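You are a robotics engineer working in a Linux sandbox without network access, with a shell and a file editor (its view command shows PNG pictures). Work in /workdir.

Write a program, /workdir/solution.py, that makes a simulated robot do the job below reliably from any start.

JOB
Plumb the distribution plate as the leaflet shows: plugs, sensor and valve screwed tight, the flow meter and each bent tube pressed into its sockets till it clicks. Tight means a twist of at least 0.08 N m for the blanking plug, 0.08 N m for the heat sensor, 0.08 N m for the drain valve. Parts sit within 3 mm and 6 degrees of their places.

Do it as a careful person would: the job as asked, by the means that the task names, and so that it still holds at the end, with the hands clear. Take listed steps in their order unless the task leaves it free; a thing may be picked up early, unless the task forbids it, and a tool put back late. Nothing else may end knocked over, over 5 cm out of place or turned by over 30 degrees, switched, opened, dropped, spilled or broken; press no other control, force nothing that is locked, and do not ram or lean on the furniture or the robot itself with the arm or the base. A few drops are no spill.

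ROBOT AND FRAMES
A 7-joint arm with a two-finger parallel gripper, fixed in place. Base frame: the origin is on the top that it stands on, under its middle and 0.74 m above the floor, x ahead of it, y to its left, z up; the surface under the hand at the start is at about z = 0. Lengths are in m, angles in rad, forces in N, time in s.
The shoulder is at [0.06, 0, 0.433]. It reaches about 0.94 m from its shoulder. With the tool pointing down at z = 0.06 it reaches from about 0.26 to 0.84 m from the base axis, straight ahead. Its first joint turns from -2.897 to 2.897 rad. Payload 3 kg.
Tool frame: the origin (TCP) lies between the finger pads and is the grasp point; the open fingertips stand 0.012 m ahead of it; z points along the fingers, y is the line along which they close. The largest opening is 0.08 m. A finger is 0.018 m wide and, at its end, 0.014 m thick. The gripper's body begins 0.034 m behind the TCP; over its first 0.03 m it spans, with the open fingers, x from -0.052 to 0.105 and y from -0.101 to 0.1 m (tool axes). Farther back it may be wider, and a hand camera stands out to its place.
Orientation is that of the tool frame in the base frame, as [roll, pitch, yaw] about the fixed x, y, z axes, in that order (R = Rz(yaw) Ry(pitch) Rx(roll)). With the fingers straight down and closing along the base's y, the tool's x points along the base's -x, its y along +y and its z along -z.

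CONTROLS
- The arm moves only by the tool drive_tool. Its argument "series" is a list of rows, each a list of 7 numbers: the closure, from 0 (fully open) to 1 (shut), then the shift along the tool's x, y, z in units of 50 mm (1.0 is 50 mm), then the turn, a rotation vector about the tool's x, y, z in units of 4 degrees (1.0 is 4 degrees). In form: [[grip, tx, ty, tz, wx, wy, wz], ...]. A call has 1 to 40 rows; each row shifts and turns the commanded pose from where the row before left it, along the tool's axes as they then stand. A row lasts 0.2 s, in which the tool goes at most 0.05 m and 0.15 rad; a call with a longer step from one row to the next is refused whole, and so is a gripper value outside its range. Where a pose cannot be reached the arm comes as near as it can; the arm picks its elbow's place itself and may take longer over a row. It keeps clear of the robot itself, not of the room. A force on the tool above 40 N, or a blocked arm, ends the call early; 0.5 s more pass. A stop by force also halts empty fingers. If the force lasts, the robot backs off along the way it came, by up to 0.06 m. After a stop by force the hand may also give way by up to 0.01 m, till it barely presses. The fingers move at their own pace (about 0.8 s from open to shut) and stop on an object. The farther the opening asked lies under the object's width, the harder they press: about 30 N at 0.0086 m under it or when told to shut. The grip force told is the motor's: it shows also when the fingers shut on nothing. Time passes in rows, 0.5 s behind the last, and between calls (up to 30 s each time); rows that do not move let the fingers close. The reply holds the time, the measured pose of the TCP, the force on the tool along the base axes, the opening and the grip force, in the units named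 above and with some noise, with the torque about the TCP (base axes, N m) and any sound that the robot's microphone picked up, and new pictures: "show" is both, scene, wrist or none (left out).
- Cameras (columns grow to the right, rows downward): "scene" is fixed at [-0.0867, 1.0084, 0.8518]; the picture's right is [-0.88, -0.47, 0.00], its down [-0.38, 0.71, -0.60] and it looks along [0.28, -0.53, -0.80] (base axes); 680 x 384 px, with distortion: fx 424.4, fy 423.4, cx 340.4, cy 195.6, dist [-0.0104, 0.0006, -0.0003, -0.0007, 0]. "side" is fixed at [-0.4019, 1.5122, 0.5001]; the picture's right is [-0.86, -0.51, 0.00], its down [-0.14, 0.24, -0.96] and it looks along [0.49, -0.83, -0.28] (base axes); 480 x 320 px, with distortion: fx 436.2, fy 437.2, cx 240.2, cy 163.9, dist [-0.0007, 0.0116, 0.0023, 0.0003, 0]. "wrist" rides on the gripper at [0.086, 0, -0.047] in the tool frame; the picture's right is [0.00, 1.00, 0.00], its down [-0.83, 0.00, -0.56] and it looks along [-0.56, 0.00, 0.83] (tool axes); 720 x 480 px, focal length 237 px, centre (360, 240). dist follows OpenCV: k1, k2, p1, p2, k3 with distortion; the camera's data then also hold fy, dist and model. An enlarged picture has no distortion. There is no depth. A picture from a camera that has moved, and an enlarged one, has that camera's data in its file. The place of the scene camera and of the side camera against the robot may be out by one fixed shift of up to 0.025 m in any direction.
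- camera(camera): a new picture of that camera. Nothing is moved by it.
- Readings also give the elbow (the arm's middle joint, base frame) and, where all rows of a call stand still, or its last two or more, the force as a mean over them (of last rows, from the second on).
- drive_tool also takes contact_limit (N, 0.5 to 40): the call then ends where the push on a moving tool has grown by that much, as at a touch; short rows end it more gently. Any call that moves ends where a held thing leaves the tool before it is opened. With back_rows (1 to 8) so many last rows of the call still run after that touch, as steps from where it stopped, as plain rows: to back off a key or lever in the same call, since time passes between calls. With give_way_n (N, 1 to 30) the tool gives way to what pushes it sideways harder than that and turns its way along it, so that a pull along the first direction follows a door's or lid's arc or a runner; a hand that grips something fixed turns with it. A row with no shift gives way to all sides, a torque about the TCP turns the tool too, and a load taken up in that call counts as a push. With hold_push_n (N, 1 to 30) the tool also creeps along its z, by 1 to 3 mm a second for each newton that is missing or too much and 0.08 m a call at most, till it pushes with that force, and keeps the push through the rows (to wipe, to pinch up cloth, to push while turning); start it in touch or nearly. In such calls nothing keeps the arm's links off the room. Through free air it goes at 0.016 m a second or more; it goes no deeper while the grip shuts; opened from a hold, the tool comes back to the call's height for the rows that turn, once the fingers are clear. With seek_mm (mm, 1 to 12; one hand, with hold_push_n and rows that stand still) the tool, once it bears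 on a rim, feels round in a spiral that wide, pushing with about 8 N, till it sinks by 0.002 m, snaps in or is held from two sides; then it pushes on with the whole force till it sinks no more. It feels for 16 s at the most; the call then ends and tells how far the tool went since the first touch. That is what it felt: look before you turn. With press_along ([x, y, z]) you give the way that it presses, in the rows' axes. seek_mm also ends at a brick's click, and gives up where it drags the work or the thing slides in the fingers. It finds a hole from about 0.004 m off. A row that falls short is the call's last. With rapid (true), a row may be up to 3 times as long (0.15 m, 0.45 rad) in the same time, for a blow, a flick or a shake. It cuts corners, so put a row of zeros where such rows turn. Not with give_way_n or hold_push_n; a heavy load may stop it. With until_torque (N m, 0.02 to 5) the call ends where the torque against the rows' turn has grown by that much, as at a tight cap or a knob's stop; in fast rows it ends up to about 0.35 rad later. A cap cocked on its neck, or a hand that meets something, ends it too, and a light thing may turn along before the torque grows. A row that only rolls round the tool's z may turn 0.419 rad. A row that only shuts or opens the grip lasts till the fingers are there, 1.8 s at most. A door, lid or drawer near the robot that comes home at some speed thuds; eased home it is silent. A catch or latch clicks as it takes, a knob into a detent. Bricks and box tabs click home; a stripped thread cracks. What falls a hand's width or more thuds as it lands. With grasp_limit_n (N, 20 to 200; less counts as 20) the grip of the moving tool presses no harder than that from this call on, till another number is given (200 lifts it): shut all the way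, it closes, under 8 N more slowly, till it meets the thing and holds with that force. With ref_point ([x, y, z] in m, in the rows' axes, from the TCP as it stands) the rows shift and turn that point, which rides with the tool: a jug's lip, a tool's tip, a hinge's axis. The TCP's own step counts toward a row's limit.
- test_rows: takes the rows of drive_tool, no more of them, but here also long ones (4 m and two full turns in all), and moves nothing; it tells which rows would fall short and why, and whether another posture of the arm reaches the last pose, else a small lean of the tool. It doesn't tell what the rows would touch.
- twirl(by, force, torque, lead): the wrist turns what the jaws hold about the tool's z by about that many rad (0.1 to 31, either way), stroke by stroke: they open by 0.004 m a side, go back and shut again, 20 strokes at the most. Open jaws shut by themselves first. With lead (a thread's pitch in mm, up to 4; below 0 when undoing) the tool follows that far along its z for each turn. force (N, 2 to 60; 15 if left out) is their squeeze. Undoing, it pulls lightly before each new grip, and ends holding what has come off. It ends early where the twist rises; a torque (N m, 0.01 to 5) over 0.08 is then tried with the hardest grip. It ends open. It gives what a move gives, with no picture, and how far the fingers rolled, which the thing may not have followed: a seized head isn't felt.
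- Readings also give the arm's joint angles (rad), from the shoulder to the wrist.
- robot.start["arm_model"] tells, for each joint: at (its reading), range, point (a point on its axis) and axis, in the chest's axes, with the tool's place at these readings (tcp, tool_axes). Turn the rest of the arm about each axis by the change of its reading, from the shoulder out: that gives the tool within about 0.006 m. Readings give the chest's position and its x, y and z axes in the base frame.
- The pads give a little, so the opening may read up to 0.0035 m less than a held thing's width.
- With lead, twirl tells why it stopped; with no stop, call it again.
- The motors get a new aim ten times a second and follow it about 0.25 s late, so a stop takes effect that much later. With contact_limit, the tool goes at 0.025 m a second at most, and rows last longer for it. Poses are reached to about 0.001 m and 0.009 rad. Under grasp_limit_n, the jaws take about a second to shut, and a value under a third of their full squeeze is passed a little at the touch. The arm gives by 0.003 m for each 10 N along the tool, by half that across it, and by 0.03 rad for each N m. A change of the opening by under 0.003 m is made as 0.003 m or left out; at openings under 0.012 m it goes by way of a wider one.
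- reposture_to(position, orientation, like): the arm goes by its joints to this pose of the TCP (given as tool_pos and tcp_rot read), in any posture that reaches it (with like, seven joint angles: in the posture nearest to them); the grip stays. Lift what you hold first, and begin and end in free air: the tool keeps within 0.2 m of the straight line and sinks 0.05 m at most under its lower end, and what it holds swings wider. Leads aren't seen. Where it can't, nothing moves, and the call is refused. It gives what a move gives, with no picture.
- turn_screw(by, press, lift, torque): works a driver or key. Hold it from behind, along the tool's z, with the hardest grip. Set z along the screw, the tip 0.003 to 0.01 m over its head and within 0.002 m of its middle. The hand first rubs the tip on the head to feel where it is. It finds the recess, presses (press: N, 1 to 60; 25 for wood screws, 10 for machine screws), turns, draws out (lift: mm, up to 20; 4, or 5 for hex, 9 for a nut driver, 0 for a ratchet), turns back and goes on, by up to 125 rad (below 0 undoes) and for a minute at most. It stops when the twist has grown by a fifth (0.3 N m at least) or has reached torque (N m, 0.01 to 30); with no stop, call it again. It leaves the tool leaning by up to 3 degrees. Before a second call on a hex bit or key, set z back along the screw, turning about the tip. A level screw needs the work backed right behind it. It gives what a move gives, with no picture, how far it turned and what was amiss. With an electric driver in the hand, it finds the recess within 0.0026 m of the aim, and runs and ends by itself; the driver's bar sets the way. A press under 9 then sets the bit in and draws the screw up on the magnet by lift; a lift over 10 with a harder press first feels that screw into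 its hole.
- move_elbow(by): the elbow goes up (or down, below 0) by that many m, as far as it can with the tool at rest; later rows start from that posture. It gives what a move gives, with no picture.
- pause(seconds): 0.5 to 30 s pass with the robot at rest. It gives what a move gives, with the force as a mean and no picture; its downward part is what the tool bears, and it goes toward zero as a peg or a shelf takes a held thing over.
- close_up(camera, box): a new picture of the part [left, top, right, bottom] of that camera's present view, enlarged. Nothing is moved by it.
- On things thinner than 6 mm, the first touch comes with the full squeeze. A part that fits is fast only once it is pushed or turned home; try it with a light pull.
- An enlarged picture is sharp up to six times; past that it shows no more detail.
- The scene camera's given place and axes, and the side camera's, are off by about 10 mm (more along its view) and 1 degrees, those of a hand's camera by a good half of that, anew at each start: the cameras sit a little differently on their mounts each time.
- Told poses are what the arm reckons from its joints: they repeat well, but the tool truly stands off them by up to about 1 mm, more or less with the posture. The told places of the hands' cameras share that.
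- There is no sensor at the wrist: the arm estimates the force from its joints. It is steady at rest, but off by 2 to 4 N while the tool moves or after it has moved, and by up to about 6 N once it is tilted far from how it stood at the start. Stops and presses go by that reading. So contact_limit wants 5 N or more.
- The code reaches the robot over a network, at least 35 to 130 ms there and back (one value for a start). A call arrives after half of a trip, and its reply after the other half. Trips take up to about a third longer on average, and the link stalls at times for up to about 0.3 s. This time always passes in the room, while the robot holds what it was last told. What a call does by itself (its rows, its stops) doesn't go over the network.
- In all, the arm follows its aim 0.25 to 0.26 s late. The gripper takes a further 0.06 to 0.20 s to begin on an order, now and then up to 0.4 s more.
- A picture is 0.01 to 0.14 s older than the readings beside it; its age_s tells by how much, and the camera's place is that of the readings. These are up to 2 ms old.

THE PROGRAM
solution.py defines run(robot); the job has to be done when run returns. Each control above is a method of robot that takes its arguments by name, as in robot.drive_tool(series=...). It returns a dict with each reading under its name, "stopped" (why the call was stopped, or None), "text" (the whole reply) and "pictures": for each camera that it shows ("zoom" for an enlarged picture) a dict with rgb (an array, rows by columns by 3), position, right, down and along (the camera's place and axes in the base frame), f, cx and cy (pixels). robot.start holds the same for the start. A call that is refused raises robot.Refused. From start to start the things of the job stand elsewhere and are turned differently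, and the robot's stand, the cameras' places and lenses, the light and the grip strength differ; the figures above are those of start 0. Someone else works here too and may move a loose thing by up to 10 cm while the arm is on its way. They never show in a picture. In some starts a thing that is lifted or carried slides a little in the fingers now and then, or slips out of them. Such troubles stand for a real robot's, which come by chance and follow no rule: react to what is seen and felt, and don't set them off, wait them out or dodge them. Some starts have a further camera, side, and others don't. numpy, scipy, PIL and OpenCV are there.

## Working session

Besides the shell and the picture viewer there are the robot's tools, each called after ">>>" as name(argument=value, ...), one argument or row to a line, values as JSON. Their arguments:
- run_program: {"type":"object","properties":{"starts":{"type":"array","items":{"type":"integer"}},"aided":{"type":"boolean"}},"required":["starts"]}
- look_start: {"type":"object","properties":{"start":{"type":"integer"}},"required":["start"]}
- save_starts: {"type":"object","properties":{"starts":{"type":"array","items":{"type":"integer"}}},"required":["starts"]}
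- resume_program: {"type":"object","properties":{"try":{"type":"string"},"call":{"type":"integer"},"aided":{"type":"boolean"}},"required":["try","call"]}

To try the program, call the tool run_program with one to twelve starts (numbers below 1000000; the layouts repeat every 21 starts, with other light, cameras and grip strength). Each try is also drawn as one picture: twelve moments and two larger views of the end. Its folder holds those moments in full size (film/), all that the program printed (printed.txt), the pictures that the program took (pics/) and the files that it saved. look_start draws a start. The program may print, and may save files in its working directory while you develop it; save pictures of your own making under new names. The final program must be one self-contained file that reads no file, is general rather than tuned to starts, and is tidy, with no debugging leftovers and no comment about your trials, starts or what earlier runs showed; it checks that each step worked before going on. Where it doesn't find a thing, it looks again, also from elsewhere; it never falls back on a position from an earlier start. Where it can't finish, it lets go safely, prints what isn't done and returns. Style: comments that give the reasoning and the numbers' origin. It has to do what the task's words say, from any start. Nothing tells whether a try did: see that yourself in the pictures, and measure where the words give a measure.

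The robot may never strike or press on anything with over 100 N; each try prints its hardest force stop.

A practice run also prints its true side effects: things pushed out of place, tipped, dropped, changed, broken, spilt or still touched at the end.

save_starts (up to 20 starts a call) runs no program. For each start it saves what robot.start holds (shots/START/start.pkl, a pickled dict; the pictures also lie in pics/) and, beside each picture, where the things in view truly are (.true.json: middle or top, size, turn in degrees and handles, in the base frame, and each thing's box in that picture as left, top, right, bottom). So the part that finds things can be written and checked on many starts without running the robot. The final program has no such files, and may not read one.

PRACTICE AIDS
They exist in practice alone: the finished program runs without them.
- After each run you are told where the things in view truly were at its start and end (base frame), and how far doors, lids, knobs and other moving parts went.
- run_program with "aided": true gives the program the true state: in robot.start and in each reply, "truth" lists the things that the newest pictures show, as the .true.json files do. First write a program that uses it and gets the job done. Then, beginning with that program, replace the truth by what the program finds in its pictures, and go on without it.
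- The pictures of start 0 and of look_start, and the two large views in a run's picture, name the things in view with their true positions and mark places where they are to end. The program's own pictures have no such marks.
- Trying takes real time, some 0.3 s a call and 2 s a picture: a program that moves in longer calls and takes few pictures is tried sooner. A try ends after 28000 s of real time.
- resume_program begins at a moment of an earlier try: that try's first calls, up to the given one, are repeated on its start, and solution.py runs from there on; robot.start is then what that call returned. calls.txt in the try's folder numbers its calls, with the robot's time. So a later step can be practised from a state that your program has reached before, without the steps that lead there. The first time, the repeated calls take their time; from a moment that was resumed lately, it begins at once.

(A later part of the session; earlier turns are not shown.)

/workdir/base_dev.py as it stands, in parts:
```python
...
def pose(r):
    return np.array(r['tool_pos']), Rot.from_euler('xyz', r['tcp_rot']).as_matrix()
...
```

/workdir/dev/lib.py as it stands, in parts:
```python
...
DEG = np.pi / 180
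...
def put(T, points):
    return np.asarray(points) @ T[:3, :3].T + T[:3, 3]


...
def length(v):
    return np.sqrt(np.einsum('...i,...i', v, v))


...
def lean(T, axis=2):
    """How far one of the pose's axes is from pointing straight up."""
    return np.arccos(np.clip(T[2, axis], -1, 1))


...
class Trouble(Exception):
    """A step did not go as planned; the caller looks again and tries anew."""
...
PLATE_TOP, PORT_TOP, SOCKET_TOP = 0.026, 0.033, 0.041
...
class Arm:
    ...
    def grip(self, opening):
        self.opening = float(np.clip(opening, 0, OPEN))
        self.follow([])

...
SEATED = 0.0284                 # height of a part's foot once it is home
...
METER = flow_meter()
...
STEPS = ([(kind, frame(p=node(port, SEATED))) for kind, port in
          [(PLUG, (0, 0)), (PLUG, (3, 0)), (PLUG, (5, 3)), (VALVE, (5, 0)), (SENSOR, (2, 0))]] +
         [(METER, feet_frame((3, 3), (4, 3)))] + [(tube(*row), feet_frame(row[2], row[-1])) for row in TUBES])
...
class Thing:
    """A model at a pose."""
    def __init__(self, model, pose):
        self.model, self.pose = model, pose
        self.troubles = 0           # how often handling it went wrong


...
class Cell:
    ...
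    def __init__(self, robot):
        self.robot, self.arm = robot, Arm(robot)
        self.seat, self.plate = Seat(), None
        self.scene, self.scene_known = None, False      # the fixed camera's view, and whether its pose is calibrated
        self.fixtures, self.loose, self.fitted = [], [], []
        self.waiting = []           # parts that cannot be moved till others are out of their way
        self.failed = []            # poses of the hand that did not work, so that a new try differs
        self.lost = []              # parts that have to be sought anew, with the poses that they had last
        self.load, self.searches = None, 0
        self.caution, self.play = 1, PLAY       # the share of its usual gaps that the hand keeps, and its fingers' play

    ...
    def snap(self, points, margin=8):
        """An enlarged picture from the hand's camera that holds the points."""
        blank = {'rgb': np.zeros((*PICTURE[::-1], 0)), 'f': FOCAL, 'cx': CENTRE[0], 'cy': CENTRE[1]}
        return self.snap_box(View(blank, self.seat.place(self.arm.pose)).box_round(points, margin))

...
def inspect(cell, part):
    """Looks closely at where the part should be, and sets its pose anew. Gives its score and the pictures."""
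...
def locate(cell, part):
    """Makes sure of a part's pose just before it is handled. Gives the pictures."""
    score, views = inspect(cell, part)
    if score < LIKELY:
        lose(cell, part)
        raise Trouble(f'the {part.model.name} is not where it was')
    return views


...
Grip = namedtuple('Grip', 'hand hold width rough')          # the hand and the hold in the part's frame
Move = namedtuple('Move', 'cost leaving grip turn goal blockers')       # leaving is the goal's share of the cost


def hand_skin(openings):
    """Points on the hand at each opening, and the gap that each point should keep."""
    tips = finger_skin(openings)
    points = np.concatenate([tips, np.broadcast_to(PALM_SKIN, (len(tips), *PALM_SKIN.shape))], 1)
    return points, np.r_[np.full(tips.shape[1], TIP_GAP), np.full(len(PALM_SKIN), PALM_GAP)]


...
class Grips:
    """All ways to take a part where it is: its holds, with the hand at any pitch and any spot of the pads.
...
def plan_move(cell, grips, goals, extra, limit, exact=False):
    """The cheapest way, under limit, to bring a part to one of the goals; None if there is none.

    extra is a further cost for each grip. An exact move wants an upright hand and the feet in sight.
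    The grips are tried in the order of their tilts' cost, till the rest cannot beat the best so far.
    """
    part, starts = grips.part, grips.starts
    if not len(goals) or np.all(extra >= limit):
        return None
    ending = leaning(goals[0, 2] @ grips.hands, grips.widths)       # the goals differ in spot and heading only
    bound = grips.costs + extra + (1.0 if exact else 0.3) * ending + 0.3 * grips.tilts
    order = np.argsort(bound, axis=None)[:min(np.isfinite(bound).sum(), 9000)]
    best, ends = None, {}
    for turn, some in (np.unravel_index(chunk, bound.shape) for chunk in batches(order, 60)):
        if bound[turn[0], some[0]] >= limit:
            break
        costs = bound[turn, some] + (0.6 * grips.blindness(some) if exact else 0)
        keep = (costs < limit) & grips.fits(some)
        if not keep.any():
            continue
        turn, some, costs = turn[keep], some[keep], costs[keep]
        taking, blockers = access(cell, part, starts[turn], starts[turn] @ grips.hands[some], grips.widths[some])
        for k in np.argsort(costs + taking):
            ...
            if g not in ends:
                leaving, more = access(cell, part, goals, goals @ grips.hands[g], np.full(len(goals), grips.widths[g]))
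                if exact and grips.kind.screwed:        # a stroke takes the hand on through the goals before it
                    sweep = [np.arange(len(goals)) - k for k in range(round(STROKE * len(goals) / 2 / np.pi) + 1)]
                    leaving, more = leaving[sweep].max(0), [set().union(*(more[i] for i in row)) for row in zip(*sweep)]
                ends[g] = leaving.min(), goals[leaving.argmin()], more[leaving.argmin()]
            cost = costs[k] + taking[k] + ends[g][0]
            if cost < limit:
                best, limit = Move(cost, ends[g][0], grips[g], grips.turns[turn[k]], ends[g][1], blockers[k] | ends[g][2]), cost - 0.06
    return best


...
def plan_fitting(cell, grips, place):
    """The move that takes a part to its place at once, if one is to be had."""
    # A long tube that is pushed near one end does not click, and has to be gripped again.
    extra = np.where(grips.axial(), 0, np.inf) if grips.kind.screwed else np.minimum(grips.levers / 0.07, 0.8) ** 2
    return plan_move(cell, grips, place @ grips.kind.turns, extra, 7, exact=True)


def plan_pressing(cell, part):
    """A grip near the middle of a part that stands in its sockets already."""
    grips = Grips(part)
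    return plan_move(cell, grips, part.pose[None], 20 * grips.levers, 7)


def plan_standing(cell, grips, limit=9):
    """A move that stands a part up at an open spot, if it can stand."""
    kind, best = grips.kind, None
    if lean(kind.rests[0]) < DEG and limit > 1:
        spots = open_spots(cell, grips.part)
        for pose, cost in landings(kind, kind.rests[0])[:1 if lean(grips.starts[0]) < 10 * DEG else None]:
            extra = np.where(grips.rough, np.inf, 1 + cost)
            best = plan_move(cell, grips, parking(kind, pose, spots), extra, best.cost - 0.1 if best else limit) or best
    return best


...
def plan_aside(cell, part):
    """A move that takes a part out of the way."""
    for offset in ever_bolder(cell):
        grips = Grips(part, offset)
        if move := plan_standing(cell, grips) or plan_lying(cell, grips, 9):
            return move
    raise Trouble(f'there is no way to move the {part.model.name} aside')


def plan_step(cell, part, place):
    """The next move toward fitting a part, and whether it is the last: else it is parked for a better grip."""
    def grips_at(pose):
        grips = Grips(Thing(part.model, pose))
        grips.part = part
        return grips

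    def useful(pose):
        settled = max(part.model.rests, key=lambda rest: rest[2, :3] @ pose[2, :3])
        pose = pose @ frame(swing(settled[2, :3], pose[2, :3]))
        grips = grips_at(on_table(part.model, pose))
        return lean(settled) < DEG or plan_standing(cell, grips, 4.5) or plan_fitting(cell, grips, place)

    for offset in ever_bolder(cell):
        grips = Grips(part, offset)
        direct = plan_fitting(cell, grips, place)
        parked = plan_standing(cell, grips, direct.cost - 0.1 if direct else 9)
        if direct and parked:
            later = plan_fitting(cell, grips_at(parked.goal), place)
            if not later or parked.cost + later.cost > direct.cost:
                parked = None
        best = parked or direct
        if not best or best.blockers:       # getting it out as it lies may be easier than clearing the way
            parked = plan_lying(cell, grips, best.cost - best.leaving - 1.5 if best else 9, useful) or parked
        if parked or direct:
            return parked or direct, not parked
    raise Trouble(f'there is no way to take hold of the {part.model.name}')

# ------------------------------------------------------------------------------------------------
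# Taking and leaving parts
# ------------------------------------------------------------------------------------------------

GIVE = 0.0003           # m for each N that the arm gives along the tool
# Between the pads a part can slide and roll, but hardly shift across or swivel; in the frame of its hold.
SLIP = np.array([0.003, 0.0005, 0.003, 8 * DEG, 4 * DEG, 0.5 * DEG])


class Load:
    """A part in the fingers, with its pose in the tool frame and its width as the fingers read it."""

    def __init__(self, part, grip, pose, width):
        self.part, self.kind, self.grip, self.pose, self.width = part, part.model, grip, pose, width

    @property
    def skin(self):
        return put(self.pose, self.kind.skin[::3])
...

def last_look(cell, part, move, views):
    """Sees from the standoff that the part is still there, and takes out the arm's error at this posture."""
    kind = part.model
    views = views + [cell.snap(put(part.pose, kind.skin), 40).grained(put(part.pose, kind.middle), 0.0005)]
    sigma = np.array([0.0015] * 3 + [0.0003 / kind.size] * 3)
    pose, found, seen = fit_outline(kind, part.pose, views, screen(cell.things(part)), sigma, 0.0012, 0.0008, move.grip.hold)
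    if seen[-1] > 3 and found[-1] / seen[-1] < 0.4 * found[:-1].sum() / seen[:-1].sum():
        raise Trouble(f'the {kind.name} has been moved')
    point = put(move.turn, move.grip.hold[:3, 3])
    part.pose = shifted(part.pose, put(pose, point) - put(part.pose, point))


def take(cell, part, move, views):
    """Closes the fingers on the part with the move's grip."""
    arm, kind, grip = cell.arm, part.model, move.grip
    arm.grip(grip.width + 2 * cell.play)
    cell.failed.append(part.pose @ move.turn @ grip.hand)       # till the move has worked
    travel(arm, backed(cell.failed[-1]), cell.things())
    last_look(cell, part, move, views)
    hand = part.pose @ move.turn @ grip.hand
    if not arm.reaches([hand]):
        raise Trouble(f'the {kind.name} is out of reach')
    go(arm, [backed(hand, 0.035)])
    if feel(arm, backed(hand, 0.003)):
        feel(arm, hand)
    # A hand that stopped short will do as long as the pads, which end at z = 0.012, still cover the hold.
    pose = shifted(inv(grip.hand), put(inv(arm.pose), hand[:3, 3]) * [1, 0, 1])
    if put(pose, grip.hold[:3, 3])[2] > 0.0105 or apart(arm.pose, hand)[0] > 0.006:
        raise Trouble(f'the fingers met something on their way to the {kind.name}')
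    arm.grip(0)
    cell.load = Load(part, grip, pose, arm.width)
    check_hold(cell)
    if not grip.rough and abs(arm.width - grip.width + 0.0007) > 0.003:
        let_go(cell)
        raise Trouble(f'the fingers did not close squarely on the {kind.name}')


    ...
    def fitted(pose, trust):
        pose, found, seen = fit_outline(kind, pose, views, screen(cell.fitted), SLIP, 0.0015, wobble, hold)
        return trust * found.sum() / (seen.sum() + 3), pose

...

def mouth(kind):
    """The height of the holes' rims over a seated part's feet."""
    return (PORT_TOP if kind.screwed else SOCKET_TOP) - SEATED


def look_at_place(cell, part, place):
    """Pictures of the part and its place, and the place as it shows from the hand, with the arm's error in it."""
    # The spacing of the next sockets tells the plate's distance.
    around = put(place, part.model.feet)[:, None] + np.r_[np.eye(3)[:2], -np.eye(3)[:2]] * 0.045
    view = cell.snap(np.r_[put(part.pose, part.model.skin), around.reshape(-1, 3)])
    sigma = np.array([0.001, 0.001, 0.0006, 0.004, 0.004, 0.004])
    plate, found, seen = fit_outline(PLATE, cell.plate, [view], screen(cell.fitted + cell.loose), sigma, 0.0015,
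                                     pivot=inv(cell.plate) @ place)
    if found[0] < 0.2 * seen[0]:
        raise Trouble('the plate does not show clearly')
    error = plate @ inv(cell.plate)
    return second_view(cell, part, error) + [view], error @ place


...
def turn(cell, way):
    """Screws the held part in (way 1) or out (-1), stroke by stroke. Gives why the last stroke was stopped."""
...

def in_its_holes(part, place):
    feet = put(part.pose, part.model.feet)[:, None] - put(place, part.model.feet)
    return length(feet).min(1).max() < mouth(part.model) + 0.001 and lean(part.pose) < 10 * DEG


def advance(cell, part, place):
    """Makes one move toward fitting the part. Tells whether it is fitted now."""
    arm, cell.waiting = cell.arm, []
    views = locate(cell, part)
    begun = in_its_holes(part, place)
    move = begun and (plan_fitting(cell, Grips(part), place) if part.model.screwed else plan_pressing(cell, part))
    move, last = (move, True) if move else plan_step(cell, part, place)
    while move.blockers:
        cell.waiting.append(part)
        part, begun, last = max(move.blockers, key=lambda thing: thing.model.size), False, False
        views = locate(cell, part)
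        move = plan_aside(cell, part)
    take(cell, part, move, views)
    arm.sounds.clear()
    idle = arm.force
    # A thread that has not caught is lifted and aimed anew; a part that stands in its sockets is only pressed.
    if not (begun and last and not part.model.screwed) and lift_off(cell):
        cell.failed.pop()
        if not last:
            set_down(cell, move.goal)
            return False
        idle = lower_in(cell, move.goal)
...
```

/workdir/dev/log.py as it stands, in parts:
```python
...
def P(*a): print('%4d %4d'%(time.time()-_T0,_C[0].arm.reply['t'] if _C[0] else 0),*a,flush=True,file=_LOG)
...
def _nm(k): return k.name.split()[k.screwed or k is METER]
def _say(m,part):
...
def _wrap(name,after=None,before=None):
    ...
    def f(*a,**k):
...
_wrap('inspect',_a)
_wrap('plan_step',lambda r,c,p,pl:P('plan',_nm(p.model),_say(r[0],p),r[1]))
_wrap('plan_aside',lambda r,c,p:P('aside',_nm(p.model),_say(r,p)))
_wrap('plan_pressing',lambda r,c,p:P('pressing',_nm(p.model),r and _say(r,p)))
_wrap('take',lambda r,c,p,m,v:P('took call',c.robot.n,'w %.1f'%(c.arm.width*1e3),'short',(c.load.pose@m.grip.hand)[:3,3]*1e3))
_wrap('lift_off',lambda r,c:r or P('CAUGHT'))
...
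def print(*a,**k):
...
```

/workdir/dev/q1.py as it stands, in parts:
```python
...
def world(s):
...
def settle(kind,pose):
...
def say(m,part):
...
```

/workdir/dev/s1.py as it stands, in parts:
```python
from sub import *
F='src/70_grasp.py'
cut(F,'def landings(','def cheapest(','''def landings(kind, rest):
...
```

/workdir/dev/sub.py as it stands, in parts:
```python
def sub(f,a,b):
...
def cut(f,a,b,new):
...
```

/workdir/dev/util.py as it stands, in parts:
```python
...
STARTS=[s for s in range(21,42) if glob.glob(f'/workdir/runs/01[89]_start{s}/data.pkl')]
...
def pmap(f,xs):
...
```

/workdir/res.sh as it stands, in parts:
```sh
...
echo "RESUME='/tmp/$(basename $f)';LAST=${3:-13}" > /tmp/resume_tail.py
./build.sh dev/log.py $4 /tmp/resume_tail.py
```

```bash
cd /workdir/dev; cat > /tmp/ed.py <<'EOF'
from sub import *
sub('src/70_grasp.py',"""Move = namedtuple('Move', 'cost leaving grip turn goal blockers')       # leaving is the goal's share of the cost""",
"""Move = namedtuple('Move', 'part cost leaving grip turn goal blockers')      # leaving is the goal's share of the cost""")
sub('src/70_grasp.py',"""                best, limit = Move(cost, ends[g][0], grips[g], grips.turns[turn[k]], ends[g][1], blockers[k] | ends[g][2]), cost - 0.06
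""","""                best = Move(part, cost, ends[g][0], grips[g], grips.turns[turn[k]], ends[g][1], blockers[k] | ends[g][2])
                limit = cost - 0.06
""")
cut('src/70_grasp.py','def plan_pressing','def plan_standing','')
sub('src/70_grasp.py','''    """A move that takes a part out of the way."""''','''    """A move that takes a part out of the way, if there is one."""''')
sub('src/70_grasp.py',"""    raise Trouble(f'there is no way to move the {part.model.name} aside')
""","""    return None


def in_its_holes(kind, pose, place):
    feet = put(pose, kind.feet)[:, None] - put(place, kind.feet)
    return length(feet).min(1).max() < mouth(kind) + 0.001 and lean(pose) < 10 * DEG
""")
sub('src/70_grasp.py','''    """The next move toward fitting a part, and whether it is the last: else it is parked for a better grip."""''',
'''    """The next move toward fitting a part, if there is one: to its place, or to where it can be gripped better."""''')
sub('src/70_grasp.py',"""        grips = Grips(part, offset)
        direct = plan_fitting(cell, grips, place)
        parked""","""        grips = Grips(part, offset)
        if in_its_holes(part.model, part.pose, place):      # a push fit is pressed once more, and nearer its middle
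            if move := (plan_fitting(cell, grips, place) if part.model.screwed else
                        plan_move(cell, grips, part.pose[None], 20 * grips.levers, 7)):
                return move
        direct = plan_fitting(cell, grips, place)
        parked""")
sub('src/70_grasp.py',"""            return parked or direct, not parked
    raise Trouble(f'there is no way to take hold of the {part.model.name}')
""",'''            return parked or direct
    return None


def first_move(cell, part, plan, waiting=()):
    """The planned move of the part, or the one that has to come before it since another part is in the way.

    A part that cannot be moved aside is planned round. Gives None if no move is left.
    """
    locate(cell, part)
    stuck = []
    while True:
        cell.waiting = [*waiting, *stuck]
        move = plan(cell, part)
        if not move or not move.blockers:
            return move
        stuck.append(max(move.blockers, key=lambda thing: thing.model.size))
        if move := first_move(cell, stuck[-1], plan_aside, [*waiting, part]):
            return move
''')
sub('src/70_grasp.py','''def hand_skin(openings):''','''def mouth(kind):
    """The height of the holes' rims over a seated part's feet."""
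    return (PORT_TOP if kind.screwed else SOCKET_TOP) - SEATED


def hand_skin(openings):''')
cut('src/80_work.py','def mouth(kind)','def look_at_place','')
cut('src/80_work.py','def in_its_holes','    arm.sounds.clear()','''def advance(cell, part, place):
    """Makes one move toward fitting the part. Tells whether it is fitted now."""
    arm = cell.arm
    move = first_move(cell, part, lambda *args: plan_step(*args, place))
    if not move:
        raise Trouble(f'there is no way to take hold of the {part.model.name}')
    begun, last = (move.part is part and in_its_holes(part.model, pose, place) for pose in (part.pose, move.goal))
    part = move.part
    take(cell, move)
''')
sub('src/80_work.py','def last_look(cell, part, move, views):','def last_look(cell, move):')
sub('src/80_work.py','''    kind = part.model
    views = views + [cell.snap(put(part.pose, kind.skin), 40)''','''    part, kind = move.part, move.part.model
    views = part.views + [cell.snap(put(part.pose, kind.skin), 40)''')
sub('src/80_work.py','def take(cell, part, move, views):','def take(cell, move):')
sub('src/80_work.py','''    arm, kind, grip = cell.arm, part.model, move.grip
    arm.grip(grip''','''    arm, part, kind, grip = cell.arm, move.part, move.part.model, move.grip
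    arm.grip(grip''')
sub('src/80_work.py','    last_look(cell, part, move, views)\n','    last_look(cell, move)\n    part.views = []\n')
sub('src/65_stock.py','''    """Makes sure of a part's pose just before it is handled. Gives the pictures."""
    score, views = inspect(cell, part)''','''    """Makes sure of a part's pose just before it is handled."""
    score, part.views = inspect(cell, part)''')
sub('src/65_stock.py','''is not where it was')
    return views
''','''is not where it was')
''')
sub('src/45_world.py','''        self.troubles = 0           # how often handling it went wrong
''','''        self.views = []             # the close pictures that the pose was last taken from
        self.troubles = 0           # how often handling it went wrong
''')
sub('src/60_sight.py',"# parts that cannot be moved till others are out of their way","# parts that cannot be moved out of the way just now")
sub('dev/log.py',"""_wrap('plan_step',lambda r,c,p,pl:P('plan',_nm(p.model),_say(r[0],p),r[1]))
_wrap('plan_aside',lambda r,c,p:P('aside',_nm(p.model),_say(r,p)))
_wrap('plan_pressing',lambda r,c,p:P('pressing',_nm(p.model),r and _say(r,p)))
_wrap('take',lambda r,c,p,m,v:""","""_wrap('plan_step',lambda r,c,p,pl:P('plan',_nm(p.model),r and _say(r,p),r and in_its_holes(p.model,r.goal,pl)))
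_wrap('plan_aside',lambda r,c,p:P('aside',_nm(p.model),r and _say(r,p)))
_wrap('take',lambda r,c,m:""")
EOF
python3 /tmp/ed.py 2>&1 || PYTHONPATH=. python3 /tmp/ed.py; cd ..; ./build.sh dev/log.py
cat > dev/q3.py <<'EOF'
from q1 import *
import lib
lib.locate=lambda c,p:None
def nm(k): return k.name.split()[k.screwed or k is METER]
def one(s):
    c=world(s);o=[];t0=time.time();n=0
    for kind,place in STEPS:
        if not any(p.model is kind for p in c.loose): o.append('NO '+kind.name);continue
        t=time.time();part=min([p for p in c.loose if p.model is kind],key=lambda p:lean(p.pose));P=c.plate@place;l=[]
        for it in range(7):
            m=first_move(c,part,lambda *a:plan_step(*a,P))
            if not m: l.append('FAIL');break
            p=m.part;last=p is part and in_its_holes(kind,m.goal,P)
            l.append(('BOLD ' if c.caution<1 else '')+('' if p is part else nm(p.model)+':')+say(m,p));p.pose=m.goal if last else settle(p.model,m.goal);n+=1
            if last: break
        if len(l)>1 or l==['FAIL'] or m.cost>.8: o.append(nm(kind)+' '+' > '.join(l)+(' %ds'%(time.time()-t) if time.time()-t>15 else ''))
        c.loose.remove(part);c.fitted.append(Thing(kind,P))
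    return '%d %ds n%d | '%(s,time.time()-t0,n)+' | '.join(o)
for r in pmap(one,list(map(int,sys.argv[1:])) or STARTS): print(r,flush=True)
EOF
cd dev; time python3 q3.py 36 33
```

```text
Traceback (most recent call last):
  File "/tmp/ed.py", line 1, in <module>
    from sub import *
ModuleNotFoundError: No module named 'sub'
36 271s n16 | plug BOLD 1.96 t8/25 > 0.26 t0/0 244s | valve BOLD 2.33 t0/0 lean89 > 0.32 t0/0 20s | sensor 1.61 t22/22 > 0.11 t0/0
33 21s n14 | valve 1.28 t7/7 > 0.52 t0/0 | blue 1.08 t18/18
real	4m31.770s
user	4m46.031s
sys	0m6.714s
```

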